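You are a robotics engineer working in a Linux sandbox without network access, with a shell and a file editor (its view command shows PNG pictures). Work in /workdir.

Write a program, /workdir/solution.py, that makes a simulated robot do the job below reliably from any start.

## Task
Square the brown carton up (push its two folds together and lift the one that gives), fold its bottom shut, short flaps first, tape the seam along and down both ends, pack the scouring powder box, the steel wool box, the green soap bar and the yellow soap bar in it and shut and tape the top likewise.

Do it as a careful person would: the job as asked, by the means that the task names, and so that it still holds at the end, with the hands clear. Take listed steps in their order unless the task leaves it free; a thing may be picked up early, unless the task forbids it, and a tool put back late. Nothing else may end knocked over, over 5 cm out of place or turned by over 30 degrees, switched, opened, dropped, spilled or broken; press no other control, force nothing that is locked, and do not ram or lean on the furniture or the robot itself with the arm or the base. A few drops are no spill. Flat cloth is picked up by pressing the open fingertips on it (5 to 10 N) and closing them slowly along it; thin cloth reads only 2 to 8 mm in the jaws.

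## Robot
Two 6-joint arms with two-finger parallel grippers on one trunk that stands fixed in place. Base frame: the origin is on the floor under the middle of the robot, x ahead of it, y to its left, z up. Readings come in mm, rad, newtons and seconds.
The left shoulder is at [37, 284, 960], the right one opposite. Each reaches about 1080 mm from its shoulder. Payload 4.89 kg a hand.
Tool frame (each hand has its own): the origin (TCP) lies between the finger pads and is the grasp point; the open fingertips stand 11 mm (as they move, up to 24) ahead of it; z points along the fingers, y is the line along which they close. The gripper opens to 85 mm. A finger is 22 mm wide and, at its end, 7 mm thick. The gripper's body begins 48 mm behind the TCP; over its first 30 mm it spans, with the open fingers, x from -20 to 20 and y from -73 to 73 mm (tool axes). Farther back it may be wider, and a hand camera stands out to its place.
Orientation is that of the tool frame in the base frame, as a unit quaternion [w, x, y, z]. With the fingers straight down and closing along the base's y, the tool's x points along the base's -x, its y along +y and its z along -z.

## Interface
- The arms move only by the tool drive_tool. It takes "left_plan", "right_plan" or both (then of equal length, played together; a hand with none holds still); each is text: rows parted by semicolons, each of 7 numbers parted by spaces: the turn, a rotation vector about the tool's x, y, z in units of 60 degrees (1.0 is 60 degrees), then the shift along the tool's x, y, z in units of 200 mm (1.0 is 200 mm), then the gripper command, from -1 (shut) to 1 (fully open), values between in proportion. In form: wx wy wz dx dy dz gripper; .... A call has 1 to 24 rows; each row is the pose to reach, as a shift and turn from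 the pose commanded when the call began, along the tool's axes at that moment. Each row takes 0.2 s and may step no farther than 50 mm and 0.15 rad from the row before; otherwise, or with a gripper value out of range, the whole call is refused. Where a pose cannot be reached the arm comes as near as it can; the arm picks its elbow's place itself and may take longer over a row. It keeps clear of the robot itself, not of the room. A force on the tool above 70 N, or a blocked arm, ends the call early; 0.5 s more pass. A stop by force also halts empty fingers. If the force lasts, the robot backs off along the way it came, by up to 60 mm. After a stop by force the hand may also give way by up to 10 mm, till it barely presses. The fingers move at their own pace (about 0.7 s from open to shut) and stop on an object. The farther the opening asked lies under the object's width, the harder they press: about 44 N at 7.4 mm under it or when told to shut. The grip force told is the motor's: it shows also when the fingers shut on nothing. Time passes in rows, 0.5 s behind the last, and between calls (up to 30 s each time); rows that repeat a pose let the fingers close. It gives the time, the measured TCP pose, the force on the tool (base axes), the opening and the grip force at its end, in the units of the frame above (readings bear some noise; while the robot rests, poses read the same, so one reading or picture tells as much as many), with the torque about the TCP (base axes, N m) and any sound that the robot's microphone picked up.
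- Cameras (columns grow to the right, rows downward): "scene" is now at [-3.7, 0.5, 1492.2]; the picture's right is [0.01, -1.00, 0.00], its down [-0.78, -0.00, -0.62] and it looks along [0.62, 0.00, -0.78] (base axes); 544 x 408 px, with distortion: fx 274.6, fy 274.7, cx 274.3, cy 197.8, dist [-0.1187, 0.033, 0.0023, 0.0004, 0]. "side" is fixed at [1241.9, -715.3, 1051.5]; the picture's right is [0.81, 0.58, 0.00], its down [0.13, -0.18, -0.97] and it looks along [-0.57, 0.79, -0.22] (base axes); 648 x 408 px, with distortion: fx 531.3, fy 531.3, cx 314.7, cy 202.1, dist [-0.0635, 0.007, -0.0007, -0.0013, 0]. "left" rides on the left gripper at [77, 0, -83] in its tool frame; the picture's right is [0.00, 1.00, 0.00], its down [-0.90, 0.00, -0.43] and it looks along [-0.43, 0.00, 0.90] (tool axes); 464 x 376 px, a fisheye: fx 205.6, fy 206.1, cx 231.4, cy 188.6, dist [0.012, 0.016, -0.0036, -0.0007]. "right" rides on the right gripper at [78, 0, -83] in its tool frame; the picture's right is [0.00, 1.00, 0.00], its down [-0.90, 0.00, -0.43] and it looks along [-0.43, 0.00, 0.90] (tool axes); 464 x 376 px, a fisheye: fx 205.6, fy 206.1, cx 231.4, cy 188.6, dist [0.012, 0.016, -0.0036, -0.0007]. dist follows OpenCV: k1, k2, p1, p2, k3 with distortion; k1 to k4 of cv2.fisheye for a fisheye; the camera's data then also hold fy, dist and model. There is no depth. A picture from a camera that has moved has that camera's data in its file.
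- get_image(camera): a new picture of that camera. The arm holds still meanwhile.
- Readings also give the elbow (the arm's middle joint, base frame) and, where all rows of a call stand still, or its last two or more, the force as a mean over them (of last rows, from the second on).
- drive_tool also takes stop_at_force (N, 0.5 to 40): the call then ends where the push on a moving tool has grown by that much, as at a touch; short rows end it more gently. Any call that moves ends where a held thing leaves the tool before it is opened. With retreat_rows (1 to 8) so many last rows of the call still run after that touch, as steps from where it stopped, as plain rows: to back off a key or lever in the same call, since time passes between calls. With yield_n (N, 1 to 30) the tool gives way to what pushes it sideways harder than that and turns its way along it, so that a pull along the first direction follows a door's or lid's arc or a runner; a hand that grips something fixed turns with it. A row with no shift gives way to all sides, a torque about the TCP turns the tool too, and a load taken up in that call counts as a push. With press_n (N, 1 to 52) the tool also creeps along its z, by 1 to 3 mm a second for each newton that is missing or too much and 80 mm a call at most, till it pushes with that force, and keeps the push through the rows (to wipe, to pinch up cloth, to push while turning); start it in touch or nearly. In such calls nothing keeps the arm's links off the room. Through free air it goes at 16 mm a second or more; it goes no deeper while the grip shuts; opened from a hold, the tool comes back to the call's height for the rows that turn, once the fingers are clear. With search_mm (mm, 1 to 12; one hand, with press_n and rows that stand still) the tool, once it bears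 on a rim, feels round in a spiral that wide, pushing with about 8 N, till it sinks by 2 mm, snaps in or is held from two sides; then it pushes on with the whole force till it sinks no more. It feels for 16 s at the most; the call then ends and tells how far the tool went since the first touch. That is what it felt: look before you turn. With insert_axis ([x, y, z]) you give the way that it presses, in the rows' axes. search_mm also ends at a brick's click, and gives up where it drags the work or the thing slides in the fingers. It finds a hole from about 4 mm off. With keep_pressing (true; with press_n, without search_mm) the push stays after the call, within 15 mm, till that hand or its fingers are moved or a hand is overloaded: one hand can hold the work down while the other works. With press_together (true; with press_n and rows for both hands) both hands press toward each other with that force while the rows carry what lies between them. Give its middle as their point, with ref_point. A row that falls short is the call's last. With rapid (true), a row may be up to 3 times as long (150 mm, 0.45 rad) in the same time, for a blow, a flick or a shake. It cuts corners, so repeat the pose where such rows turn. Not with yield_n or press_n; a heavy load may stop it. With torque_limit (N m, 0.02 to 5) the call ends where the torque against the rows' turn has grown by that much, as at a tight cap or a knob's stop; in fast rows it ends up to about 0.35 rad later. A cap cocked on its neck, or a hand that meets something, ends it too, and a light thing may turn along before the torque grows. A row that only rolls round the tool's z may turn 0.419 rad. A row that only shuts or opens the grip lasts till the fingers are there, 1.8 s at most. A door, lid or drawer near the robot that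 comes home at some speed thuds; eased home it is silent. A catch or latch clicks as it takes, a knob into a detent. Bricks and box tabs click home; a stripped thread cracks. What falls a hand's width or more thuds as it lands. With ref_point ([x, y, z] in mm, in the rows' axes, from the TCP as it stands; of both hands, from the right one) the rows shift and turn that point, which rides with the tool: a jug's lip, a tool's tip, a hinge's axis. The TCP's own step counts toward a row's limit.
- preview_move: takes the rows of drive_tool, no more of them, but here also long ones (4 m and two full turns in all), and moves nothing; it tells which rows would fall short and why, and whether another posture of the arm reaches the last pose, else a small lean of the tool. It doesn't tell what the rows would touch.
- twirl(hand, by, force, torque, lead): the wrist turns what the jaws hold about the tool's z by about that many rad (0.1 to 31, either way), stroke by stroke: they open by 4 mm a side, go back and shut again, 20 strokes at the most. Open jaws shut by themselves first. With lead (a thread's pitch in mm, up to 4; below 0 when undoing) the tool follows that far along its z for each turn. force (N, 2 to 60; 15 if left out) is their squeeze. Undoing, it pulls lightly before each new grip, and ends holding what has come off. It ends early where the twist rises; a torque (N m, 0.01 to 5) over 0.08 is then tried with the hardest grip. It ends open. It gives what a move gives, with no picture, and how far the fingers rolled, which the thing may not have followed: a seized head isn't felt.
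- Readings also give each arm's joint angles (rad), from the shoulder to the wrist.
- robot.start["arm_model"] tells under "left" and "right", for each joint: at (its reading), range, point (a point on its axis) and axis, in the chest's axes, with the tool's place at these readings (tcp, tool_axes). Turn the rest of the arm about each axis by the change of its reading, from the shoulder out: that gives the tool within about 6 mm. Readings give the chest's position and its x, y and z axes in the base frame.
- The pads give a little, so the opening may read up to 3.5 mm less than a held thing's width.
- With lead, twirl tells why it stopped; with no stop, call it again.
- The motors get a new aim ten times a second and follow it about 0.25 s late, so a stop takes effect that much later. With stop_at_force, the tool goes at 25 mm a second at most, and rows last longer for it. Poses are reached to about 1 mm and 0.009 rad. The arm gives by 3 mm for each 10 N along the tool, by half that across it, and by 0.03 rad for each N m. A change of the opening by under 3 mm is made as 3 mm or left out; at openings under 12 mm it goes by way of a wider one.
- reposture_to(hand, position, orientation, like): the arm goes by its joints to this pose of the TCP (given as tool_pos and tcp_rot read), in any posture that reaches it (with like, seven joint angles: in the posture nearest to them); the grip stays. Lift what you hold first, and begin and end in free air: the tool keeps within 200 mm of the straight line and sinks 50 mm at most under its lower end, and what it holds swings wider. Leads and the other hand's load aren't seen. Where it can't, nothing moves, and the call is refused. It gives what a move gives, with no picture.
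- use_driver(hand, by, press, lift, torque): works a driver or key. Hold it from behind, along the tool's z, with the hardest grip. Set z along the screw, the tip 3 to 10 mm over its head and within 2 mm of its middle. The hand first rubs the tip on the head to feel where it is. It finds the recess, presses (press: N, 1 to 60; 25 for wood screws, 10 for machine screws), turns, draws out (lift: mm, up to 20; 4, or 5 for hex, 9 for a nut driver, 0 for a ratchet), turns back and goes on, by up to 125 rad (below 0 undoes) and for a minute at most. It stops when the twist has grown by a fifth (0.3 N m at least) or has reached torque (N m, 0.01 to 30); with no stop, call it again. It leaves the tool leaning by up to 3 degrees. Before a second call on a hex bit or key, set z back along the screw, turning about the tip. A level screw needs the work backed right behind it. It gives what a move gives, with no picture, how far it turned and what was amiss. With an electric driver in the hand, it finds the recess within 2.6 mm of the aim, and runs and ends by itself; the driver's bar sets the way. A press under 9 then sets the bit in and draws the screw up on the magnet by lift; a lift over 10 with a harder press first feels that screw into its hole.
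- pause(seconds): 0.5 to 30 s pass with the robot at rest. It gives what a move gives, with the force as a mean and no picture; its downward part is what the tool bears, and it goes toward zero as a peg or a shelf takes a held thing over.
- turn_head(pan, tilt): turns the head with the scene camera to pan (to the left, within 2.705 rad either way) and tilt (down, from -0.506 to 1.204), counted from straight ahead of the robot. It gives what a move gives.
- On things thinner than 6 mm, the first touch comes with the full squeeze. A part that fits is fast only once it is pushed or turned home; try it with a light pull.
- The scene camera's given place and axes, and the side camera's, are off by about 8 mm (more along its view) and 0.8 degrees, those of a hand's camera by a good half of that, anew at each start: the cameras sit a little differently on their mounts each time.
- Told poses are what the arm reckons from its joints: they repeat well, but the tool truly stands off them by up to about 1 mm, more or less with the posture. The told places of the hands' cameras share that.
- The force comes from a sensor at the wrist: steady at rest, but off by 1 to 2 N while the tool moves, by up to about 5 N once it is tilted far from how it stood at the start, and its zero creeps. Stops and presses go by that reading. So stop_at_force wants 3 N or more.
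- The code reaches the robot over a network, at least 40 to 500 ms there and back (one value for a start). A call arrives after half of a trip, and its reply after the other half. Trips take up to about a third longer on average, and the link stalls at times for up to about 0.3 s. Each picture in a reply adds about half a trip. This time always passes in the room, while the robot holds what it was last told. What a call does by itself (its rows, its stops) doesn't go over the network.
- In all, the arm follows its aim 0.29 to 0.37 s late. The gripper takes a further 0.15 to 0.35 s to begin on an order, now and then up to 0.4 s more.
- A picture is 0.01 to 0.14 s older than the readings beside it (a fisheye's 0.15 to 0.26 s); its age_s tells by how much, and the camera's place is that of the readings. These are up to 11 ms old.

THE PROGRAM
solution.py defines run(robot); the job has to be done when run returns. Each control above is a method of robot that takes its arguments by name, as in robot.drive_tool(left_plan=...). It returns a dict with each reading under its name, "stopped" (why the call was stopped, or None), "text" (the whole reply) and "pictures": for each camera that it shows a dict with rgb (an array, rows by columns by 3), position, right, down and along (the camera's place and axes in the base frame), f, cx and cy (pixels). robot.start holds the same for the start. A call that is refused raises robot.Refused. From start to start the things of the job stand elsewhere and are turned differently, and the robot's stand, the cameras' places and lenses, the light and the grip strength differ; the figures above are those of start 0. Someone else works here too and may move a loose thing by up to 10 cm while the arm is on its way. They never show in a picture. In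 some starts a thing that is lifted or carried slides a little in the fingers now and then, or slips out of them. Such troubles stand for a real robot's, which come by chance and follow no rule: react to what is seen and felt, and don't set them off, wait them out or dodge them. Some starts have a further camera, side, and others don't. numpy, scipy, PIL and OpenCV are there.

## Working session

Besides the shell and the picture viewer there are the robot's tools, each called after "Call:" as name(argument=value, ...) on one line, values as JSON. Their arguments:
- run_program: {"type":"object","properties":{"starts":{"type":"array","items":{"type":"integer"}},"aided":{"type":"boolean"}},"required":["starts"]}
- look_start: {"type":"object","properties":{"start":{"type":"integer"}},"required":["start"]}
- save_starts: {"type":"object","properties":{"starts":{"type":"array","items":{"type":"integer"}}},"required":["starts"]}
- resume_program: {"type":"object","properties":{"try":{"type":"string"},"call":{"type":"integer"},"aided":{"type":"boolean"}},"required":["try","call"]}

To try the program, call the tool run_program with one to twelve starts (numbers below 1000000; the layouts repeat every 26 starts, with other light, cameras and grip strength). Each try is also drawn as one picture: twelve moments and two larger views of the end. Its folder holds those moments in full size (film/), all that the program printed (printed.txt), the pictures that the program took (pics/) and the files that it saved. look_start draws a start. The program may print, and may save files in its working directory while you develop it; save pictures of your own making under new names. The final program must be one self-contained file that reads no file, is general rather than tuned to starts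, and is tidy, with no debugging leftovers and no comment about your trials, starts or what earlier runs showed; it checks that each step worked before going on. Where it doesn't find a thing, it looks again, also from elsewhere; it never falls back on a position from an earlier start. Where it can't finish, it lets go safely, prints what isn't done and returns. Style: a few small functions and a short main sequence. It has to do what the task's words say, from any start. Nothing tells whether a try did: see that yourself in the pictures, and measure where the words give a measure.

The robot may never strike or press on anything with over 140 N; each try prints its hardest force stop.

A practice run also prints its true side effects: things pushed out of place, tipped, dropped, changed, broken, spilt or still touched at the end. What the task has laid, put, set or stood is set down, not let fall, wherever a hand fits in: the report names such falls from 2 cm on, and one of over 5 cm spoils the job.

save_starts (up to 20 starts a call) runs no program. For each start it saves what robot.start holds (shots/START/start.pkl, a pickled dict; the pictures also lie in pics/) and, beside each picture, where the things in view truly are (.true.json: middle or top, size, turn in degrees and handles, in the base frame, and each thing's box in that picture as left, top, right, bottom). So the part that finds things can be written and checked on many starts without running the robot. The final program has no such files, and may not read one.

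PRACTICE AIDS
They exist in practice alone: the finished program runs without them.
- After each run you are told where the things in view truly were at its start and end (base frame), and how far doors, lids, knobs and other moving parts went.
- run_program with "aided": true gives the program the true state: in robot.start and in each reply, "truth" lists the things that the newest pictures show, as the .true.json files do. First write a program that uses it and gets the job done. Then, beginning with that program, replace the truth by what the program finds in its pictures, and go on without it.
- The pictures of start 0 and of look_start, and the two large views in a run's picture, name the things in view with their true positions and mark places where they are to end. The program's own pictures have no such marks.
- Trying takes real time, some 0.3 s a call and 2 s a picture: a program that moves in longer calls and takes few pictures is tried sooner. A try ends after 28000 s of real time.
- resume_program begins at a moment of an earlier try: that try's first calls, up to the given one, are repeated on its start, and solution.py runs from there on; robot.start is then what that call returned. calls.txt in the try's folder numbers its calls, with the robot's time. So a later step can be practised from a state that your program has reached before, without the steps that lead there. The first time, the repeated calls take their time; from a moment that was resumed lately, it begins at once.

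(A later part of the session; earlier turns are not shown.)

```bash
cd /workdir && cat src/g_plan.py src/h_look.py src/i_square.py
```

```text
# ---------------------------------------------------------------- choosing places and holds


def levels(rows, z):
    """Level frames at a height for rows of x, y and yaw."""
    return np.array([level(x, y, z, yaw) for x, y, yaw in rows])


def least(margins):
    """A soft minimum, so that the second tightest margin counts too."""
    return -12 * np.logaddexp.reduce(np.array(margins) / -12)


def ease(bot, side, poses, opening, without=(), load=()):
    """The spare reach and room, in mm, for an array of tool poses. Only the fingers may come down to table and tray."""
    joints, margin = joints_for(side, poses)
    near = margin > -30
    centres, radii = body(side, joints[near], opening, load)
    margin[near] = least([margin[near], clearance((centres, radii), bot.obstacles('table', 'tray', *without)),
                          clearance((centres[:, 8:], radii[8:]), bot.solids['table'] + bot.solids['tray'])])
    return margin


def ease_along(bot, side, poses, opening, without=()):
    """The same for ways of the tool; the first axis of poses runs along them."""
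    jerk = abs(np.diff(joints_for(side, poses)[0], axis=0)).max((0, -1))
    return np.minimum(ease(bot, side, poses, opening, without).min(0), 200 * (1.4 - jerk))


def beat_margins(bot, frames, beats, without=()):
    margins = []
    for beat in beats:
        stances = [(side, frames @ T, opening, GUN_LOAD if opening == 0 else ()) for side, (T, opening) in beat.items()]
        margins += [ease(bot, side, poses, opening, without, load) for side, poses, opening, load in stances]
        margins.append(separation(*(body(side, joints_for(side, poses)[0], opening, load)
                                    for side, poses, opening, load in stances)) + 10)
    return margins


def stand_margins(bot, frames, faces, footing, without):
    """How far a thing's faces keep from other things, and how far its footing lies within the table."""
    def placed(frames, points):
        return points @ np.swapaxes(frames[:, :3, :3], 1, 2) + frames[:, None, :3, 3]

    edges = edge_points(faces, point_counts(faces, 14))[0]
    feet = placed(inv(bot.frame('table')) @ frames, footing)
    pillars = [(frame, low - 100 * Z, high + 100 * Z) for frame, low, high in bot.obstacles('table', *without)]
    return [clearance((placed(frames, edges), 0), pillars), (np.divide(TABLE, 2) - abs(feet))[..., :2].min((1, 2))]


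def passage_margin(bot, name, goals, faces):
    """How far a thing keeps from the others while it is slid to each of the goals."""
    ways = np.array([between(bot.frame(name), goal, share) for goal in goals for share in (0.25, 0.5, 0.75)])
    return stand_margins(bot, ways, faces, faces[0], [name])[0].reshape(-1, 3).min(1)


def best_place(bot, margins, guess):
    """The level frame near a guess that leaves the widest margins; the guess itself if that is nearly as good."""
    def merit(rows):
        return least(margins(levels(rows, bot.table))) - norm((rows - row) * (1, 1, 3), axis=1) / 40

    row = np.array([*guess[:2, 3], yaw_of(guess)])
    highest, best = search(merit, row, (60, 60, 30), 9, 300)
    return levels([best if highest > merit(row[None])[0] + 4 else row], bot.table)[0]


def squaring_place(bot):
    def margins(frames):
        return (beat_margins(bot, frames, SQUARING, ['flat carton'])
                + stand_margins(bot, frames, outline, plate((0, -115, 0), 200 * X, 180 * Y), ['flat carton'])
                + [passage_margin(bot, 'flat carton', frames, outline[:1]) + 20])

    outline = [plate((0, -127, 4), 370 * X, 254 * Y), plate((-25, -30, 4), 432 * X, 60 * Y)]
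    return best_place(bot, margins, bot.frame('flat carton'))


def working_place(bot, rim):
    """Where the carton can be shut and taped, its rim being at a height."""
    def margins(frames):
        return (beat_margins(bot, frames @ shift(rim * Z), FOLDING + TAPING, ['carton', 'gun'])
                + stand_margins(bot, frames, [rectangle(228, 158, 4)], rectangle(228, 158), ['carton']))

    return best_place(bot, margins, level(*bot.frame('carton')[:3, 3], -25))


def best_touch(bot, name, way, touches):
    """The hand and the stance with which a thing can be slid along a way; a wide stance steers it best."""
    poses, openings = map(np.array, zip(*touches))
    sides = bot.free_hands()
    margins = np.array([ease_along(bot, side, np.array(way)[:, None] @ poses, 60, [name]) for side in sides])
    merits = np.interp(margins, [-300, -2, 12, 100], [-900, 0, 4, 6]) + openings
    hand, touch = divmod(merits.argmax(), len(touches))
    return sides[hand], touches[touch]


def gun_place(bot):
    """Where the right hand can take the gun up: where it lies, or else a place that it can be slid to."""
    def grasp_margins(frames):
        return [ease(bot, R, frames @ shift(up * Z) @ GRASP, 50, ['gun']) for up in (0, 40)]

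    def margins(frames):
        room, footing = stand_margins(bot, frames, block(*COVERS['gun'][0]) + HANDLE, rectangle(160, 60), ['gun'])
        return [*(np.maximum(margin, margin / 4) for margin in grasp_margins(frames)),
                ease(bot, side, frames @ touch, opening, ['gun']), room - 25, footing]

    start = bot.frame('gun')
    side, (touch, opening) = best_touch(bot, 'gun', [start, start], GUN_TOUCHES)
    if np.min(grasp_margins(start[None])) > 3:
        return start
    if opening < 40:  # a narrow touch at the rim of the roll can only pull it straight
        return start @ shift(-35 * unit(touch[:3, 2] * (1, 1, 0)))
    return best_place(bot, margins, start)


def carry_way(start, goal, extent, table, steps):
    return [rested(between(start, goal, share), extent, table + 10) for share in np.linspace(0, 1, steps)]


def hug_margins(bot, side, wall, frames, extent, judge):
    """How well an arm takes each hug of a wall, with its hand's body clear of the carton."""
    hugs, hand = HUGS[tuple(wall)], hand_spheres(40)[8:]
    own = clearance((hand[:, :3] @ np.swapaxes(hugs[..., :3, :3], 2, 3) + hugs[..., None, :3, 3], hand[:, 3]),
                    [(np.eye(4), *extent)])
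    return np.minimum(judge(bot, side, np.array(frames)[:, None, None] @ hugs, 40, ['carton']), own + 15)


def best_hug(bot, start, goal, extent):
    """The best way for both hands to carry the carton between them: its margin and each hand's wall and pose."""
    way, options = np.array(carry_way(start, goal, extent, bot.table, 5)), [(-1000, None)]
    passage = stand_margins(bot, way[1:-1], block(*extent), np.eye(3), ['carton'])[0].min()
    for normal in (X, -X, Y, -Y):
        if (abs(way[:, 2, :3] @ normal) < 0.3).all() and (way[:, 1, :3] @ normal > 0).all():
            walls = {L: normal, R: -normal}
            margins = {side: hug_margins(bot, side, wall, [start @ shift(25 * wall), *way, goal @ shift(25 * wall)],
                                         extent, ease_along) for side, wall in walls.items()}
            options += [(min(passage, *(margins[side][i].max() for side in walls)),
                         {side: (wall, HUGS[tuple(wall)][i, margins[side][i].argmax()]) for side, wall in walls.items()})
                        for i in range(3)]
    return max(options, key=lambda option: option[0])


def likely_carries(bot, stops, extent):
    """For each pair of resting frames, the margin of the best hug that suits both."""
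    table = np.full((len(stops),) * 2, -1000.0)
    for normal in (X, -X, Y, -Y):
        apt = np.flatnonzero((abs(stops[:, 2, :3] @ normal) < 0.3) & (stops[:, 1, :3] @ normal > 0.2))
        hands = [hug_margins(bot, side, wall, stops[apt] @ shift(15 * wall), extent, ease)
                 for side, wall in ((L, normal), (R, -normal))]
        for i, left, right in zip(apt, *hands):
            shared = np.minimum(np.minimum(left, hands[0]).max(2), np.minimum(right, hands[1]).max(2))
            table[i, apt] = np.maximum(table[i, apt], shared.max(1))
    return np.where(np.einsum('aij,bij->ab', stops[:, :3, :3], stops[:, :3, :3]) > 0.5, table, -1000)


def carry_plan(bot, start, goal, extent):
    """The frames in which to set the carton down on its way to the goal, that one included."""
    sides = [turn(X, angle) for angle in (0, 90, 180, 270)] + [turn(Y, angle) for angle in (90, 270)]
    rows = np.random.default_rng(0).normal([*(start + goal)[:2, 3] / 2, 0], (50, 50, 360), (900, 3))
    stops = np.array([rested(T @ sides[i % 6], extent, bot.table) for i, T in enumerate(levels(rows, 0))])
    free = np.min(stand_margins(bot, stops, block(*extent), np.vstack(block(*SHUT_BOX)), ['carton']), 0) > 15
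    stops = np.array([start, goal, goal @ turn(Z, 180), *stops[free]])
    margins, tried = likely_carries(bot, stops, extent), set()
    while True:
        widths, paths, plans = margins[0], [[0, i] for i in range(len(stops))], []
        for carries in range(1, 5):
            plans += [(min(widths[end], 20) - 5 * carries, paths[end]) for end in (1, 2)]
            onward = np.minimum(widths[:, None], margins)
            widths, paths = onward.max(0), [paths[a] + [b] for b, a in enumerate(onward.argmax(0))]
        path = max(plans)[1]
        untried = set(zip(path, path[1:])) - tried
        if not untried:
            return list(stops[path[1:]])
        for a, b in untried:
            margins[a, b] = min(margins[a, b], best_hug(bot, stops[a], stops[b], extent)[0])
        tried |= untried


# ---------------------------------------------------------------- looking

FINDERS = {'tray': (find_tray, 0.4), 'flat carton': (find_flat_carton, 0.45), 'gun': (find_gun, 0.5),
           **{name: (functools.partial(find_good, name), 0.5) for name in GOODS}}


def look_at(bot, side, target, distance, swing):
    """A picture of a target by a hand's camera, swung round by an angle from its shoulder's side."""
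    if side not in bot.free_hands():
        return bot.look(side)
    home = unit((SHOULDER * MIRROR[side] - target) * (1, 1, 0))
    options = np.array(list(itertools.product(range(-60, 61, 20), range(-5, 56, 10), (0, 60, 120))))
    sights = [(leaning(at(turn(Z, swing + round_by), home), lean), distance + more) for round_by, lean, more in options]
    poses = np.array([pose(target - far * sight, sight, home) @ turn(Y, 13) @ shift(-HAND_CAMERA) for sight, far in sights])
    joints, slack = joints_for(side, poses)
    margins = np.minimum(np.minimum(slack, bot.room(side, joints)), 45)
    bot.travel(side, poses[np.argmax(margins - abs(options - (0, 30, 0)) @ (0.1, 0.2, 0.1))],
               None if side in bot.loads else 85)
    bot.idle.add(side)
    return bot.look(side)


def views(bot, sides, target, distance):
    """Gives ever more pictures of a target, taken from elsewhere, and the share of the usual score that will do."""
    pictures = []
    for swing, share in ((0, 1), (35, 0.8), (-35, 0.7)):
        pictures += [look_at(bot, side, target, distance + 2 * abs(swing), swing) for side in sides]
        yield pictures, share


def middle(bot, name):
    frame, low, high = bot.solids[name][0]
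    return at(frame, np.add(low, high) / 2)


def locate(bot, names, distance):
    """Finds things anew, round the places where they were last."""
    target = middle(bot, names[0])
    side = min(bot.free_hands(), key=lambda s: norm(bot.aim[s][:3, 3] - target) + norm(SHOULDER * MIRROR[s] - target))
    for pictures, share in views(bot, [side], target, distance):
        found = {name: FINDERS[name][0](pictures, bot.table, middle(bot, name), 200) for name in names}
        for name, (score, frame) in found.items():
            if score > share * FINDERS[name][1]:
                bot.note(name, frame)
        names = [name for name in names if bot.frame(name) is not found[name][1]]
        if not names:
            return
    raise Trouble(f'the {names[0]} is not to be seen')


def confirm(bot, name, side):
    """Looks from where a hand is whether a thing still lies where it was found."""
    find, needed = FINDERS[name]
    score, frame = find([bot.look(side)], bot.table, middle(bot, name), 150)
    moved = gap(bot.frame(name), frame)[0]
    if score > needed:
        bot.note(name, frame)
    if score < needed / 2 or moved > 22:
        raise Trouble(f'the {name} is no longer where it was')


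def locate_carton(bot, corners=(90,), doubt=2):
    """Finds the erected carton anew; gives the angle at its fold A, for which guesses and a doubt are given."""
    guess, *extent = bot.solids['carton'][0]
    for pictures, share in views(bot, (L, R), middle(bot, 'carton'), 400):
        score, frame, found = max((find_carton(pictures, bot.table, guess, extent, corner, (wide, doubt))
                                   for wide in (8, 45) for corner in corners), key=lambda result: result[0])
        if score > share * 0.5:
            outline = np.vstack(carton_faces(np.eye(4), extent, found))
            bot.note('carton', frame, [extent, (outline.min(0), outline.max(0))])
            return found
    raise Trouble('the carton is not to be seen')


def feel_table(bot):
    """The height of the table, felt at a bare place."""
    places = at(bot.frame('table'), list(itertools.product(range(-560, 300, 30), range(-360, 130, 30), [0])))
    poses = np.array([pressing(place, -X, 15, 20)[0] for place in places])
    margins = np.array([np.minimum(ease(bot, side, poses, 20), clearance((places[:, None], 0), bot.obstacles('table')))
                        for side in (L, R)])
    hand, best = divmod(margins.argmax(), len(places))
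    side = (L, R)[hand]
    bot.travel(side, shift(40 * Z) @ poses[best], 20)
    if not bot.move({side: shift(-40 * Z) @ poses[best]}, stop_at_force=4):
        raise Trouble('the table is not to be felt')
    height = bot.table + bot.aim[side][2, 3] - poses[best, 2, 3]
    bot.rise(side)
    bot.park(side)
    return height


def map_table(bot, pictures):
    table = find_table(pictures, bot.table)[1]
    leaflet = find_leaflet(pictures, table)[1]
    if table[:3, 1] @ leaflet[:3, 1] < 0:
        table = table @ turn(Z, 180)
    bot.note('clutter, wall and shelf', bot.note('table', table))
    bot.note('leaflet', leaflet @ turn(X, -25))
    for name, (find, _) in FINDERS.items():
        near = (middle(bot, 'tray'), 150) if name in GOODS else (table[:3, 3], 600)
        bot.note(name, find(pictures[:1] if name == 'gun' else pictures, bot.table, *near)[1])


def survey(bot):
    bot.move({side: shift((1090 - bot.aim[side][2, 3]) * Z) @ bot.aim[side] for side in (L, R)})
    bot.move(PARKED)
    bot.robot.turn_head(pan=0, tilt=0.8)
    for side in (L, R):
        sights = [(Picture(bot.robot.start['pictures'][side]), tool_pose(bot.robot.start, side)), (bot.look(side), bot.tool(side))]
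        bot.corrections[side] = max((camera_correction(*sight) for sight in sights), key=lambda result: result[0])[1]
    pictures = [bot.look(camera) for camera in ('scene', L, R)]
    map_table(bot, pictures)
    bot.table = feel_table(bot)
    map_table(bot, pictures)
    locate(bot, ['tray', *GOODS], 330)


# ---------------------------------------------------------------- sliding things, squaring and turning the carton


def take_stances(bot, frame, beat, up=0):
    """Takes the hands of a beat through free air to their stances, or to places above them."""
    for side, (T, opening) in beat.items():
        bot.travel(side, shift(up * Z) @ frame @ T, opening)


def play(bot, frame, beats, **options):
    """Takes the hands through beats that are told in a frame."""
    return bot.move({side: [frame @ beat[side][0] for beat in beats] for side in beats[0]}, **options)


def play_freely(bot, frame, beats, force=6):
    """The same where the hands are to meet nothing that resists with a force."""
    play(bot, frame, beats, stop_at_force=force)
    if not all(close(bot.aim[side], frame @ T, 4, 10) for side, (T, _) in beats[-1].items()):
        raise Trouble('a hand met something where it should move freely')


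def press_down(bot, side, within, depth):
    """Lowers a hand till it touches, and then by a depth more."""
    if not bot.move({side: shift(-within * Z) @ bot.aim[side]}, stop_at_force=4):
        raise Trouble(f'the {side} hand found nothing to press on')
    bot.move({side: shift(-depth * Z) @ bot.aim[side]})


def slide(bot, name, goal, touches, distance):
    """Slides a thing over the table to a goal under two fingertips, and finds it anew."""
    way = [between(bot.frame(name), goal, share) for share in np.linspace(0, 1, 5)]
    side, (touch, opening) = best_touch(bot, name, way, touches)
    take_stances(bot, way[0], {side: (touch, opening)}, up=15)
    press_down(bot, side, 35, 5)
    depth = shift((bot.aim[side] - way[0] @ touch)[2, 3] * Z)
    bot.move({side: [depth @ frame @ touch for frame in way]}, pace=15)
    bot.rise(side, 20)
    bot.idle.add(side)
    locate(bot, [name], distance)


def lay_carton_ready(bot):
    locate(bot, ['flat carton'], 400)
    goal = squaring_place(bot)
    for _ in range(4):
        if close(bot.frame('flat carton'), goal, 10, 3):
            return
        slide(bot, 'flat carton', goal, FLAT_TOUCHES, 400)
    raise Trouble('the flat carton does not slide to its place')


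def bring_gun_in_reach(bot):
    locate(bot, ['gun'], 300)
    if bot.gun_home is None:
        bot.gun_home = bot.frame('gun')
    for _ in range(4):
        goal = gun_place(bot)
        if close(bot.frame('gun'), goal, 10, 5):
            return
        slide(bot, 'gun', goal, GUN_TOUCHES, 300)


def open_carton(bot):
    """Pushes the two folds together and lifts the one that gives."""
    lay_carton_ready(bot)
    frame, push = bot.frame('flat carton'), 25 + 6 * bot.failures
    start = {L: behind_fold(0, 9), R: against_fold(385, 11.5)}
    take_stances(bot, frame, start, up=22)
    play_freely(bot, frame, [start])
    play(bot, frame, [{L: behind_fold(0)}])
    if not play(bot, frame, [{R: against_fold(350, 11.5)}], stop_at_force=5):
        raise Trouble('the fingers missed the folds')
    felt = frame @ shift(((inv(frame) @ bot.aim[R])[0, 3] - 381) * X)
    play(bot, felt, [{R: against_fold(370 - by, z)} for by, z in ((6, 12), (12, 23), (push, 23))], pace=3, hold=2)
    angles = (12, 16, 20, 25, 30, 40, 50, 60, 70, 78, 86)
    bot.move({L: [frame @ behind_fold(np.interp(angle, [40, 82], [0, 27]))[0] for angle in angles],
              R: [felt @ lifting_fold(angle)[0] for angle in angles]}, pace=20)
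    play(bot, felt, [{R: lifting_fold(angle, ease)} for angle, ease in ((78, 8), (58, 25), (35, 35))], pace=30)
    bot.back_off(L, R)
    del bot.solids['flat carton']
    bot.note('carton', frame @ shift(180, 0, 79) @ LYING, [TUBE])


def measure_corner(bot):
    """The angle at fold A of the opened carton, and that fold's frame."""
    corner = locate_carton(bot, (6, 30, 85), 12)
    frame = shift((bot.table - bot.frame('carton')[2, 3]) * Z) @ bot.frame('carton') @ inv(LYING)
    frame = frame @ shift((-110 - 77 * cosd(corner)) * X)
    if corner < 15:
        del bot.solids['carton']
        bot.note('flat carton', frame)
        raise Trouble('the carton still lies flat')
    return corner, frame


def overbend_walls(bot, corner, frame):
    """Pins a flap and leans the walls well past upright, since they spring back."""
    take_stances(bot, frame, {L: pinning_flap(-160, 25)})
    take_stances(bot, frame @ shift(25 * X), {R: pushing_wall(corner)})
    play(bot, frame, [{L: pinning_flap(y, 10)} for y in (-145, -110)], pace=15)
    press_down(bot, L, 20, 6)
    for start in (corner, 80, 80):
        play(bot, frame, [{R: pushing_wall(angle)} for angle in np.linspace(start, 137, 15)], hold=9)
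        play(bot, frame, [{R: pushing_wall(angle)} for angle in (130, 120, 110, 103, *range(98, 73, -2))])
    bot.back_off(L, R)
    bot.note('carton', frame @ shift(110, 0, 79) @ LYING, [TUBE])


def square_carton(bot):
    if 'flat carton' in bot.solids:
        open_carton(bot)
    for _ in range(3):
        corner, frame = measure_corner(bot)
        if corner > 86 - bot.failures:
            return
        overbend_walls(bot, corner, frame)
    raise Trouble('the carton does not stay square')


def carry_carton(bot, goal):
    """Takes the carton between the fingertips of both hands and sets it down in another frame."""
    def hands(frames, out):
        return {side: [frame @ shift(out * wall) @ T for frame in frames] for side, (wall, T) in hugs.items()}

    start, *extent = bot.solids['carton'][0]
    margin, hugs = best_hug(bot, start, goal, extent)
    if margin < -10:
        raise Trouble('the hands cannot take the carton between them')
    for side, (T,) in hands([start], 25).items():
        bot.travel(side, T, 40)
    free = bot.force(L) - bot.force(R)
    bot.move(hands([start], -2.5), pace=6, hold=2)
    log('   hug %.0f squeeze %.1f' % (margin, (bot.force(L) - bot.force(R) - free) @ start[:3, :3] @ hugs[L][0] / 2))
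    if (bot.force(L) - bot.force(R) - free) @ start[:3, :3] @ hugs[L][0] < 5:
        raise Trouble('the carton is not between the hands')
    bot.move(hands(carry_way(start, goal, extent, bot.table, 10), -2.5), pace=20)
    bot.move(hands([goal], -2.5), pace=4, hold=1)
    bot.move(hands([goal], 25), pace=8)
    bot.note('carton', goal, [extent])


def stand_carton(bot, attitude, rim):
    """Brings the carton to where it can be shut and taped, turned as given, its rim at a height."""
    locate_carton(bot)
    extent = bot.solids['carton'][0][1:]
    goal = rested(working_place(bot, rim) @ attitude, extent, bot.table)
    for stop in carry_plan(bot, bot.frame('carton'), goal, extent):
        carry_carton(bot, stop)
        locate_carton(bot)
        if not close(bot.frame('carton'), stop, 20, 8):
            raise Trouble('the carton did not come to stand where it was set')
```

```bash
cd /workdir && cat src/j_seal.py src/k_pack.py src/z_main.py; cat dev/dbg.py dev/s.sh dev/l.sh
```

```text
# ---------------------------------------------------------------- folding and taping


def rim_frame(bot):
    """The frame of the carton's upper rim, with x pointing away from the robot."""
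    frame = bot.frame('carton')
    return level(*frame[:3, 3] + 50.5 * Z, (yaw_of(frame) + 90) % 180 - 90)


def push_flap(bot, side, outward, start, opening):
    """Folds a long flap from outside and stays on it."""
    rim = rim_frame(bot)
    take_stances(bot, rim @ shift(25 * outward), {side: folding(outward, 0, 55, opening)})
    play(bot, rim, [{side: folding(outward, angle, 55, opening)} for angle in np.linspace(start, 96, 10)], pace=8, hold=2)


def fold_flaps(bot):
    """Folds the short flaps and holds them down while the first long flap is folded over them."""
    locate_carton(bot)
    rim = rim_frame(bot)
    take_stances(bot, rim, folding_short_flaps(-25), up=65)
    play_freely(bot, rim, [folding_short_flaps(-25)])
    play(bot, rim, [folding_short_flaps(angle) for angle in np.linspace(-10, 97, 16)], hold=2)
    if (bot.tool(L) - bot.aim[L])[2, 3] > 14:
        raise Trouble('the short flap does not fold down')
    step_over = [hooking_flap(angle, reach) for angle, reach in ((70, 40), (45, 40), (45, 63), (62, 65), (78, 67))]
    play(bot, rim, [{R: stance} for stance in (*step_over, spanning_flaps(-7))], pace=8)
    bot.back_off(L)
    take_stances(bot, rim @ shift(-45, 0, 20), {L: pinching_flap(0)})
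    play_freely(bot, rim, [{L: pinching_flap(0), R: spanning_flaps(-7)}])
    if not 1 < bot.grip(L, 0) < 8:
        raise Trouble('the long flap is not between the fingers')
    play_freely(bot, rim, [{L: pinching_flap(angle)} for angle in range(5, 56, 5)], force=18)
    bot.grip(L, 40)
    bot.move({L: rim @ shift(-50, 0, 10) @ pinching_flap(40)[0]})
    push_flap(bot, L, Y, 10, 60)
    bot.holding_down.add(L)
    bot.rise(R, 100)


def hold_flaps(bot, stance, depth):
    """The left hand presses the long flaps down in a stance; where it stands otherwise, it steps over."""
    rim, (above, opening) = rim_frame(bot), stance(55)
    if not close(bot.aim[L], rim @ stance(0)[0], 25, 10):
        bot.rise(L, 30)
        bot.move({L: rim @ shift(8 * Y) @ above}, {L: opening})
    play(bot, rim, [{L: stance(-depth)}], pace=12, hold=1)


def shut_flaps(bot, extent):
    """Folds the second long flap; the left hand then holds both long flaps down."""
    rim = rim_frame(bot)
    play(bot, rim, [{L: folding(Y, 100, 55, 60)}])
    push_flap(bot, R, -Y, 0, 40)
    hold_flaps(bot, straddling_seam, 4)
    bot.back_off(R)
    bot.note('carton', bot.frame('carton'), [extent])


def take(bot, side, name, grasp, width, squeeze, spheres):
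    """Lowers a hand onto a thing, grips it and lifts it."""
    frame = bot.frame(name)
    play_freely(bot, frame, [{side: (grasp, None)}])
    if abs(bot.grip(side, width - squeeze) - width) > 5:
        raise Trouble(f'the {name} is not between the fingers')
    bot.loads[side] = Load(name, frame, grasp, spheres)
    del bot.solids[name]
    bot.move({side: shift(50 * Z) @ bot.aim[side]}, pace=10)


def put_back(bot, side):
    """Sets what a hand holds down where it was taken."""
    name, frame, grasp, _ = bot.loads[side]
    bot.travel(side, shift(40 * Z) @ frame @ grasp)
    bot.move({side: shift(-10 * Z) @ frame @ grasp}, stop_at_force=8)
    del bot.loads[side]
    bot.grip(side, bot.width(side) + 25)
    bot.rise(side)
    bot.idle.add(side)
    bot.note(name, frame)


def take_gun(bot):
    bring_gun_in_reach(bot)
    take_stances(bot, bot.frame('gun'), {R: (GRASP, 50)}, up=50)
    confirm(bot, 'gun', R)
    take_stances(bot, bot.frame('gun'), {R: (GRASP, 50)}, up=45)
    take(bot, R, 'gun', GRASP, 22, 22, GUN_LOAD)


def gun_in_hand(bot):
    """Where the gun sits in the fingers, as the pose of the tool in the gun's frame."""
    def grasp(slide, sag, droop):
        return inv(shift(slide, 0, sag) @ turn(Y, droop, GRASP[:3, 3])) @ GRASP

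    picture = bot.look(R)
    score, numbers = best_fit([picture], lambda *numbers: [at(bot.tool(R) @ inv(grasp(*numbers)), f) for f in GUN],
                              np.zeros(3), (4, 2, 4), RED, pitch=4)
    log('   in hand', score, numbers)
    if score < 0.3:
        raise Trouble('the tape gun is not to be seen in the hand')
    return grasp(*numbers)


def roll(bot, poses, way, force, give):
    """Rolls the gun through poses, pressed along a way with a force; it gives by so many mm a newton."""
    bot.move({R: shift(-8 * way) @ poses[0]}, pace=15, hold=3)
    free, width, depth, bot.sounds = bot.force(R), bot.width(R), -3, ''
    for T in poses:
        for _ in range(8):
            bot.move({R: shift(depth * way) @ T}, pace=12, hold=2)
            lack = force + 0.4 * bot.failures - (free - bot.force(R)) @ way
            pried = bot.width(R) > width + 1
            depth += -1 if pried else give * lack
            if pried or lack < 0.15 * force:
                break
        if lack > 0.5 * force:
            raise Trouble('the roller does not bear on the carton')
    log('   rolled', bot.sounds, 'depth %.1f' % depth)
    if not bot.failures and bot.sounds.count('rip') < 0.5 * len(poses):
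        raise Trouble('no tape comes off the roll')
    return depth


def tape_seam(bot):
    """Lays one strip up the far end, along the seam and down the near end, and cuts it there."""
    def gun(*places):
        return [rim @ rolling(*place)[0] @ inv(GRASP) @ grasp for place in places]

    locate_carton(bot)
    rim, grasp = rim_frame(bot), GRASP
    take_gun(bot)
    hold_flaps(bot, straddling_seam, 7)
    bot.travel(R, *gun((150, -43, 93)))
    grasp = gun_in_hand(bot)
    depth = roll(bot, gun(*[(132, z, 93) for z in (-43, -31, -19, -7)]), -rim[:3, 0], 5.5, 1)
    rim = rim @ shift(np.clip(18 - depth, -8, 8) * X)
    bot.move({R: gun((126, 3, 93), (127, 15, 93), (118, 21, 93))}, pace=8)
    roll(bot, gun(*[(x, 14, 90) for x in (104, 82, 60)]), -Z, 8, 0.4)
    hold_flaps(bot, beside_seam, 6)
    roll(bot, gun(*[(x, 14, np.interp(x, [-104, 60], [50, 90])) for x in np.linspace(60, -104, 6)]), -Z, 8, 0.4)
    bot.move({R: gun((-112, 15, 50), (-125, 15, 40), (-132, 3, 30))}, pace=20)
    depth = roll(bot, gun(*[(-128, z, 25) for z in (-7, -19, -31, -42)]), rim[:3, 0], 5.5, 0.8)
    for pitch in (40, 48, 52, 56, 60):
        if not bot.sounds.endswith('snap'):
            bot.move({R: gun((depth - 129, -39, pitch))}, pace=6)
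    bot.move({R: gun((-170, -30, 54))}, pace=15)
    log('   cut', bot.sounds)
    bot.holding_down.clear()
    bot.back_off(L)


# ---------------------------------------------------------------- packing

# The goods go in two stacks on the carton's middle line: distance along it, and height over the table.
SLOTS = dict(zip(GOODS, ((47, 8), (-56, 8), (49, 46), (-53, 44))))
WALLS = ([((x, -95, -103), (x + 30, 95, 76)) for x in (-140, 110)]
         + [((-114, y, -103), (114, y + 4, 76)) for y in (-99, 95)])


def slot_of(bot, name):
    along, height = SLOTS[name]
    return rim_frame(bot) @ shift(along, 0, height - 103)


def best_grasp(bot, name, sides):
    """The hand and the grasp for a good, and whether it goes into its slot turned round."""
    options = list(itertools.product(range(-18, 19, 6), range(-35, 36, 5), (0, 180), (0, 180), (-6, 0, 6)))
    grasps = np.array([turn(Z, flip) @ shift(along, 0, 10) @ pressing((0, 0, 0), X, lean, 55)[0]
                       for along, lean, flip, _, _ in options])
    turns = np.array([turn(Z, sum(option[3:])) for option in options])
    stations = ([(shift(up * Z) @ bot.frame(name), 'walls') for up in (0, 70)]
                + [(shift(up * Z) @ slot_of(bot, name) @ turns, 'carton') for up in (0, 100, 200)])
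    bot.note('walls', rim_frame(bot), WALLS)
    margins = [least([ease(bot, side, frame @ grasps, 65, [name, left_out]) for frame, left_out in stations])
               for side in sides]
    del bot.solids['walls']
    merits = np.minimum(margins, 12) + np.divide(margins, 4) - abs(np.array(options)) @ (0.15, 0.05, 0, 0, 0.5)
    hand, best = divmod(merits.argmax(), len(options))
    log('   grasp', sides[hand], options[best], '%.0f' % margins[hand][best])
    return sides[hand], grasps[best], turns[best]


def take_good(bot, name):
    """Picks a good up; gives the hand, and the pose of its tool in the frame of the good's slot."""
    length, width, height = GOODS[name][1]
    locate(bot, [name], 300)
    side, grasp, _ = best_grasp(bot, name, (L, R))
    take_stances(bot, bot.frame(name), {side: (grasp, width + 20)}, up=70)
    confirm(bot, name, side)
    side, grasp, turned = best_grasp(bot, name, [side])
    take_stances(bot, bot.frame(name), {side: (grasp, width + 20)}, up=45)
    spheres = np.c_[at(inv(grasp), [(x * (length / 2 - 22), 0, height / 2) for x in (-1, 1)]), [35, 35]]
    take(bot, side, name, grasp, width, 2.5, spheres)
    return side, turned @ grasp


def lower_good(bot, side, name, grasp):
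    """Lowers a good into its slot, a little farther along where it meets an edge; gives where it came to rest."""
    slot = slot_of(bot, name)
    for outward in (0, 7, -7, 14):
        place = slot @ shift(np.sign(SLOTS[name][0]) * outward * X)
        bot.move({side: shift(((bot.aim[side] - place @ grasp)[2, 3] + 5) * Z) @ place @ grasp})
        bot.move({side: shift(-15 * Z) @ place @ grasp}, stop_at_force=4)
        log('   set at %.1f' % (bot.aim[side] - place @ grasp)[2, 3])
        if close(bot.aim[side], place @ grasp, 12, 10):
            return place
        bot.rise(side, 8)
    raise Trouble(f'the {name} does not go down into the carton')


def pack(bot, name):
    locate_carton(bot)
    carton, over = bot.frame('carton'), shift((205 - SLOTS[name][1]) * Z)
    side, grasp = take_good(bot, name)
    bot.travel(side, over @ slot_of(bot, name) @ grasp)
    locate_carton(bot)
    if close(bot.frame('carton'), carton, 20, 6):  # it has not been moved, and was better seen with empty hands
        bot.note('carton', carton, [OPEN_BOX])
    bot.park(OTHER[side])
    slot = lower_good(bot, side, name, grasp)
    del bot.loads[side]
    bot.note(name, slot)
    bot.grip(side, bot.width(side) + 10)
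    bot.move({side: over @ slot @ grasp}, pace=25)
    bot.idle.add(side)
    score = find_good(name, [bot.look(side)], slot[2, 3] - TRAY_FLOOR, slot[:3, 3], 30)[0]
    log('   packed %.2f' % score)
    if score < 0.25:
        raise Trouble(f'the {name} does not lie in the carton')


def return_gun(bot):
    """Slides the tape gun back to where it lay at first."""
    locate(bot, ['gun'], 300)
    for _ in range(3):
        distance, angle = gap(bot.frame('gun'), bot.gun_home)
        log('   gun from home %.0f %.0f' % (distance, angle))
        if distance < 38 and angle < 25:
            return
        goal = between(bot.gun_home, bot.frame('gun'), min(20 / distance, 10 / (angle + 1)))
        slide(bot, 'gun', goal, GUN_TOUCHES, 300)
    raise Trouble('the tape gun is not back in its place')


# ---------------------------------------------------------------- the job

STEPS = [('look round', survey),
         ('lay the flat carton ready', lay_carton_ready),
         ('draw the tape gun nearer', bring_gun_in_reach),
         ('square the carton up', square_carton),
         ('turn its bottom up', stand_carton, UPSIDE_DOWN, 177),
         ('bring the tape gun in reach', bring_gun_in_reach),
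         ('fold the bottom flaps', fold_flaps),
         ('shut the bottom', shut_flaps, OPEN_BOX),
         ('tape the bottom', tape_seam),
         ('put the tape gun down', put_back, R),
         ('turn the carton upright', stand_carton, np.eye(4), 103),
         *[('pack the ' + name, pack, name) for name in GOODS],
         ('bring the tape gun in reach again', bring_gun_in_reach),
         ('fold the top flaps', fold_flaps),
         ('shut the top', shut_flaps, SHUT_BOX),
         ('tape the top', tape_seam),
         ('put the tape gun down again', put_back, R),
         ('slide the tape gun back', return_gun),
         ('clear the hands', Bot.park, L, R)]


def withdraw(bot):
    """Draws the hands back from their work, except one that holds flaps down."""
    for side in {L, R} - bot.idle - bot.holding_down:
        with contextlib.suppress(Trouble):
            if side not in bot.loads:
                bot.grip(side, np.clip(bot.width(side) + 8, 40, 85))
            bot.back_off(side, by=25)
            bot.rise(side, max(0, bot.table + 230 - bot.aim[side][2, 3]))
        bot.idle.add(side)
    for side in list(bot.loads):
        put_back(bot, side)


def perform(bot, step, *arguments):
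    """Does a step, and tries it again where it does not work."""
    for bot.failures in range(4):
        try:
            return step(bot, *arguments)
        except Trouble as trouble:
            log('   RETRY', bot.robot.n, step.__name__, trouble, loud=True)
            if bot.failures == 3:
                raise
            withdraw(bot)


def let_go(bot):
    bot.holding_down.clear()
    with contextlib.suppress(Trouble):
        withdraw(bot)
        bot.park(L, R)


def run(robot):
    bot = Bot(robot)
    for done, (_, *step) in enumerate(STEPS):
        try:
            perform(bot, *step)
        except Trouble as trouble:
            let_go(bot)
            print(f'Stopped, since {trouble}. Not done:', '; '.join(name for name, *_ in STEPS[done:]))
            return
    print('The carton is packed and taped shut.')
# ---- development aids (not part of the final program)
import pickle, time
np.set_printoptions(precision=1, suppress=True, linewidth=200)
TRUTH = {}
VERBOSE = [True]
class Spy:
    def __init__(self, robot):
        self.r = robot; self.start = robot.start; self.Refused = robot.Refused; self.n = 0; self.log = open('log.txt', 'w'); self.note(robot.start)
    def note(self, r):
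        if 'pictures' not in r or not r['pictures']: TRUTH.clear()
        for t in r.get('truth') or []: TRUTH[t['name']] = t
    def __getattr__(self, name):
        def call(**k):
            r = getattr(self.r, name)(**k); self.n += 1; self.note(r)
            if name == 'get_image':
                pickle.dump({a: b for a, b in r.items()}, open('look_%03d_%s.pkl' % (self.n, k['camera']), 'wb'))
                self.log.write('#%d look %s\n' % (self.n, k['camera']))
            if name == 'drive_tool':
                msg = '#%d t=%.0f' % (self.n, r['time'])
                for s in ('left', 'right'):
                    if s + '_plan' in k or np.linalg.norm(r[s + '_wrist_force']) > 5:
                        msg += ' | %s%s %s F%s w%.0f%s' % (s[0], k.get(s + '_plan', '').count(';') + 1 if s + '_plan' in k else '-', np.round(r[s + '_tool_pos']).astype(int), np.array(r[s + '_wrist_force']), r[s + '_gripper_width'], 'g%.0f' % r[s + '_gripper_force'] if r[s + '_gripper_force'] > 3 else '')
                st = r['stopped'] or ''
                msg += ' ' + ('touch' if 'was asked' in st else st[:90]) + ' ' + r.get('heard', '') + ''.join(' %s: %s' % (a[:25], str(b)[:150]) for a, b in r.items() if 'out of reach' in a)
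                self.log.write(msg + '\n')
                if VERBOSE[0]: _print(msg)
            self.log.flush()
            return r
        return call
_print = print
def state(bot, cams=('side',), show=('brown carton',)):
    TRUTH.clear()
    for c in cams: bot.robot.get_image(camera=c)
    out = []
    for n, t in sorted(TRUTH.items()):
        if 'now' in t and abs(t['now']) > 0.5: out.append('%s=%.0f' % (''.join(w[:2] for w in n.split()[2:4]), t['now']))
        elif n in show: out.append('%s %s y%s t%s' % (n[-10:], t['centre'], t['yaw'], t['tilt']))
    print('   STATE', ' '.join(out))
def floor(bot, z):
    bot.table = z; bot.solids['table'] = [(shift(0, 0, z), (200, -2000, -500), (2000, 2000, 0))]
def heading(az, tilt): return np.array([sind(tilt) * cosd(az), sind(tilt) * sind(az), -cosd(tilt)])

#!/bin/bash
# s.sh run : summary of a log
dev/l.sh $1 "${2:-.}" 200 | grep -v "^#" | sed -e 's/ \(babo\|frbo\|lebo\|ribo\|bato\)=.*//' -e 's/^STEP \([0-9]*\) .* call/\nS\1/' -e 's/ find \(....\)[a-z ]* \([0-9.]*\) ([^)]*)/ \1 \2/' -e 's/ carton \([0-9.]*\) \[[^]]*\] corner/ C\1/' -e 's/\. / /g; s/\.\]/]/g; s/rip/r/g' | tr '\n' '~' | sed -e 's/~~/\n/g' -e 's/ *~/;/g'; echo
#!/bin/bash
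# l.sh run [from-pattern] : compact log
f=$(ls -d /workdir/runs/$1* | head -1)/log.txt
awk "/${2:-.}/{p=1} p" $f | grep -v " look " | sed -e 's/  */ /g' -e 's/\[ /[/g' -e 's/stopped in row.*held thing left.*/LEFT/' | sed -e 's/| l- \[[^]]*\] F\[[^ ]* [^ ]* \([^]]*\)\] w[0-9g]*/L\1/' | cut -c1-${3:-230}
```

```bash
cd /workdir && dev/l.sh 062_start44 "STEP 13" 200 | grep -v "^#" | head -40; ls runs/062_start44* | tail -30
```

```text
STEP 13 pack the green soap bar call 269 t=702
 carton 0.75 [758. -147. 790.] corner 90.6 89.0 e [2. -5. -0.] babo=90 frbo=90 ribo=90
 find green soap bar 0.81 (810 158 6.4) e(2 2 -0.6)
 grasp left (0, 25, 180, 0, 0) 1
 find green soap bar 0.49 (888 174 13.0) e(-4 81 6.0)
 RETRY 277 pack the green soap bar is no longer where it was
 carton 0.74 [758. -147. 790.] corner 89.9 89.0 e [2. -5. -0.] babo=90 frbo=90 ribo=90
 find green soap bar 0.79 (811 159 6.6) e(2 3 -0.4)
 grasp left (0, 25, 180, 0, 0) 1
 find green soap bar 0.47 (888 174 12.9) e(-4 81 5.9)
 RETRY 288 pack the green soap bar is no longer where it was
 carton 0.75 [758. -147. 790.] corner 90.1 89.0 e [3. -5. -0.] babo=90 frbo=90 ribo=90
 find green soap bar 0.79 (811 158 6.9) e(2 3 -0.1)
 grasp left (0, 25, 180, 0, 0) 1
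 find green soap bar 0.47 (890 173 12.3) e(-3 83 5.3)
 RETRY 299 pack the green soap bar is no longer where it was
 carton 0.76 [758. -147. 790.] corner 90.0 89.0 e [2. -5. -0.] babo=90 frbo=90 ribo=90
 find green soap bar 0.81 (810 158 6.4) e(2 2 -0.6)
 grasp left (0, 25, 180, 0, 0) 1
 find green soap bar 0.47 (890 174 12.5) e(-4 83 5.5)
 RETRY 310 pack the green soap bar is no longer where it was
FAILED step 13 pack the green soap bar call 310 the green soap bar is no longer where it was confirm(bot, name, side)
look_277_left.pkl
look_282_left.pkl
look_284_right.pkl
look_286_left.pkl
look_288_left.pkl
look_293_left.pkl
look_295_right.pkl
look_297_left.pkl
look_299_left.pkl
look_304_left.pkl
look_306_right.pkl
look_308_left.pkl
look_310_left.pkl
pics
printed.txt
solution.py
state_0.pkl
state_1.pkl
state_10.pkl
state_11.pkl
state_12.pkl
state_13.pkl
state_2.pkl
state_3.pkl
state_4.pkl
state_5.pkl
state_6.pkl
state_7.pkl
state_8.pkl
state_9.pkl
```

```bash
cd /workdir && cat dev/lk.py dev/show.py dev/data.py dev/tg.py dev/ed.py
```

```text
# lk.py run scale n n n ... : shows looks by call number
import sys; sys.path.insert(0,'/workdir/dev')
from util import *
d=sorted(glob.glob(f'/workdir/runs/{sys.argv[1]}*'))[0]; ims=[]
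for n in sys.argv[3:]:
    f=glob.glob(f'{d}/look_{int(n):03d}_*.pkl')[0]; r=pickle.load(open(f,'rb')); im=list(r['pictures'].values())[0]['rgb']
    im=cv2.resize(im,None,fx=float(sys.argv[2]),fy=float(sys.argv[2]),interpolation=cv2.INTER_AREA); cv2.putText(im,f.split('/')[-1][5:-4],(3,12),0,0.4,(0,255,255),1); ims.append(im)
sheet(ims,4,'/workdir/tmp/a.png')
import sys; sys.path.insert(0,'/workdir/dev')
from util import *
# usage: show.py run cols scale sel...   sel: cam:idx (idx python index or slice)
run=sys.argv[1]
if run=='last': run=sorted(glob.glob('/workdir/runs/*'))[-1]
else: run=sorted(glob.glob(f'/workdir/runs/{run}*'))[-1]
ims=[]
for s in sys.argv[4:]:
    cam,idx=s.split(':',1); crop=None
    if '@' in idx: idx,crop=idx.split('@'); crop=list(map(int,crop.split(',')))
    fs=sorted(glob.glob(f'{run}/film/*.png')) if cam=='film' else sorted(glob.glob(f'{run}/pics/*_{cam}.png'),key=lambda f:int(f.split('/')[-1].split('_')[0]))
    r=eval(f'fs[{idx}]'); r=r if isinstance(r,list) else [r]
    for f in r:
        im=np.array(Image.open(f).convert('RGB'))
        if crop: im=im[crop[1]:crop[3],crop[0]:crop[2]].copy()
        im=cv2.resize(im,None,fx=float(sys.argv[3]),fy=float(sys.argv[3]),interpolation=cv2.INTER_AREA if float(sys.argv[3])<1 else cv2.INTER_CUBIC)
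        cv2.putText(im,f.split('/')[-1][:-4],(3,12),0,0.4,(0,255,255),1); ims.append(im)
sheet(ims,int(sys.argv[2]),'/workdir/tmp/a.png')
exec(open('/workdir/dev/world.py').read())
def log(*a,**k): print(*a)
def looks(pattern='0[4-9][0-9]'):
    """(run, n, cam, data, truth dict, correction, table)"""
    for d in sorted(glob.glob(f'/workdir/runs/{pattern}*')):
        ss=sorted(glob.glob(d+'/state_*.pkl'),key=lambda f:int(f.split('_')[-1][:-4]))
        if not ss: continue
        try: st=pickle.load(open(ss[-1],'rb'))
        except Exception: continue
        for f in sorted(glob.glob(d+'/look_*.pkl')):
            n,cam=f[:-4].split('_')[-2:]
            if cam=='side': continue
            r=pickle.load(open(f,'rb'))
            yield d.split('/')[-1],int(n),cam,r['pictures'][cam],{t['name']:t for t in r.get('truth') or []},st['corrections'][cam],st['table']
exec(open('/workdir/dev/data.py').read())
CASES=[]
for run,n,cam,data,T,cor,tb in looks('05[4-9]'):
    if cam=='scene': continue
    p=None
    for name in GOODS:
        t=T.get(name)
        if not t or norm(np.subtract(data['position'],t['centre']))>470 or t['centre'][2]>tb+24.5 or abs(t['centre'][2]-tb-4-GOODS[name][1][2]/2)>1.9: continue
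        p=p or Picture(data,cor)
        F=level(*t['centre'][:2],tb+4,t['yaw']+90); c=p.colours(at(F,rectangle(*GOODS[name][1]))[None])
        if not np.isfinite(c).all() or (robot_grey(c)>.5).any(): continue
        ray=unit(t['centre']-p.eye)
        if ray@p.axes[2]<cosd(40): continue
        a,b,c=GOODS[name][1]; cs=p.colours(at(F,[[(x,y,c) for x in np.linspace(-a/2+5,a/2-5,9)] for y in np.linspace(-b/2+5,b/2-5,5)]))
        if np.maximum(white(cs),tint(*GOODS[name][0])(cs)).mean()<0.4: continue
        CASES.append((run,n,name,p,F,tb))
print(len(CASES)); np.set_printoptions(precision=2)
def evaluate(finder,within=200,show=6):
    rg=np.random.default_rng(0); res=[]
    for run,n,name,p,F,tb in CASES:
        a=rg.uniform(0,360); d=np.array([cosd(a),sind(a),0])
        sc,G=finder(name,[p],tb,F[:3,3]+60*d,within); D=inv(F)@G
        e=(abs(D[0,3]),abs(D[1,3]),abs((yaw_of(D)+90)%180-90))
        neg=finder(name,[p],tb,F[:3,3]+(within+70)*unit(X+0.5*d),within)[0]
        res.append((sc,*e,neg))
    res=np.array(res); print(np.percentile(res,[0,5,50,95,100],axis=0))
    for k in np.argsort(-res[:,1:4].max(1))[:show]: print('  ',CASES[k][:3],res[k])
    return res
def sub(f,a,b):
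    f='/workdir/'+f; s=open(f).read(); assert s.count(a)==1,(f,a,s.count(a)); open(f,'w').write(s.replace(a,b))
```

```bash
cd /workdir && for r in 062_start36 062_start20 062_start25; do dev/l.sh $r "STEP 1[1-4]" 200 | grep -v "^#" | grep -B3 RETRY | head -8; done; python3 dev/lk.py 062_start44 1.2 275 277
```

```text
 find green soap bar 0.74 (764 153 1.3) e(1 4 0.3)
 grasp left (-6, 25, 180, 0, 0) 7
 find green soap bar 0.47 (843 158 3.5) e(-3 83 2.5)
 RETRY 261 pack the green soap bar is no longer where it was
--
 find green soap bar 0.74 (764 154 1.5) e(-0 4 0.5)
 grasp left (-6, 25, 180, 0, 0) 7
 find green soap bar 0.42 (837 158 3.8) e(-3 77 2.8)
 find green soap bar 0.76 (820 153 -0.0) e(2 4 1.0)
 grasp left (-6, 30, 180, 0, 0) 2
 find green soap bar 0.44 (893 156 -177.0) e(-3 76 4.0)
 RETRY 272 pack the green soap bar is no longer where it was
 find green soap bar 0.82 (802 132 7.4) e(1 1 -0.6)
 grasp left (-6, 30, 180, 0, 0) 1
 find green soap bar 0.47 (879 148 14.2) e(-4 79 6.2)
 RETRY 276 pack the green soap bar is no longer where it was
--
 find green soap bar 0.81 (802 132 7.7) e(1 1 -0.3)
 grasp left (-6, 30, 180, 0, 0) 1
 find green soap bar 0.44 (878 147 12.9) e(-4 78 4.9)
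```

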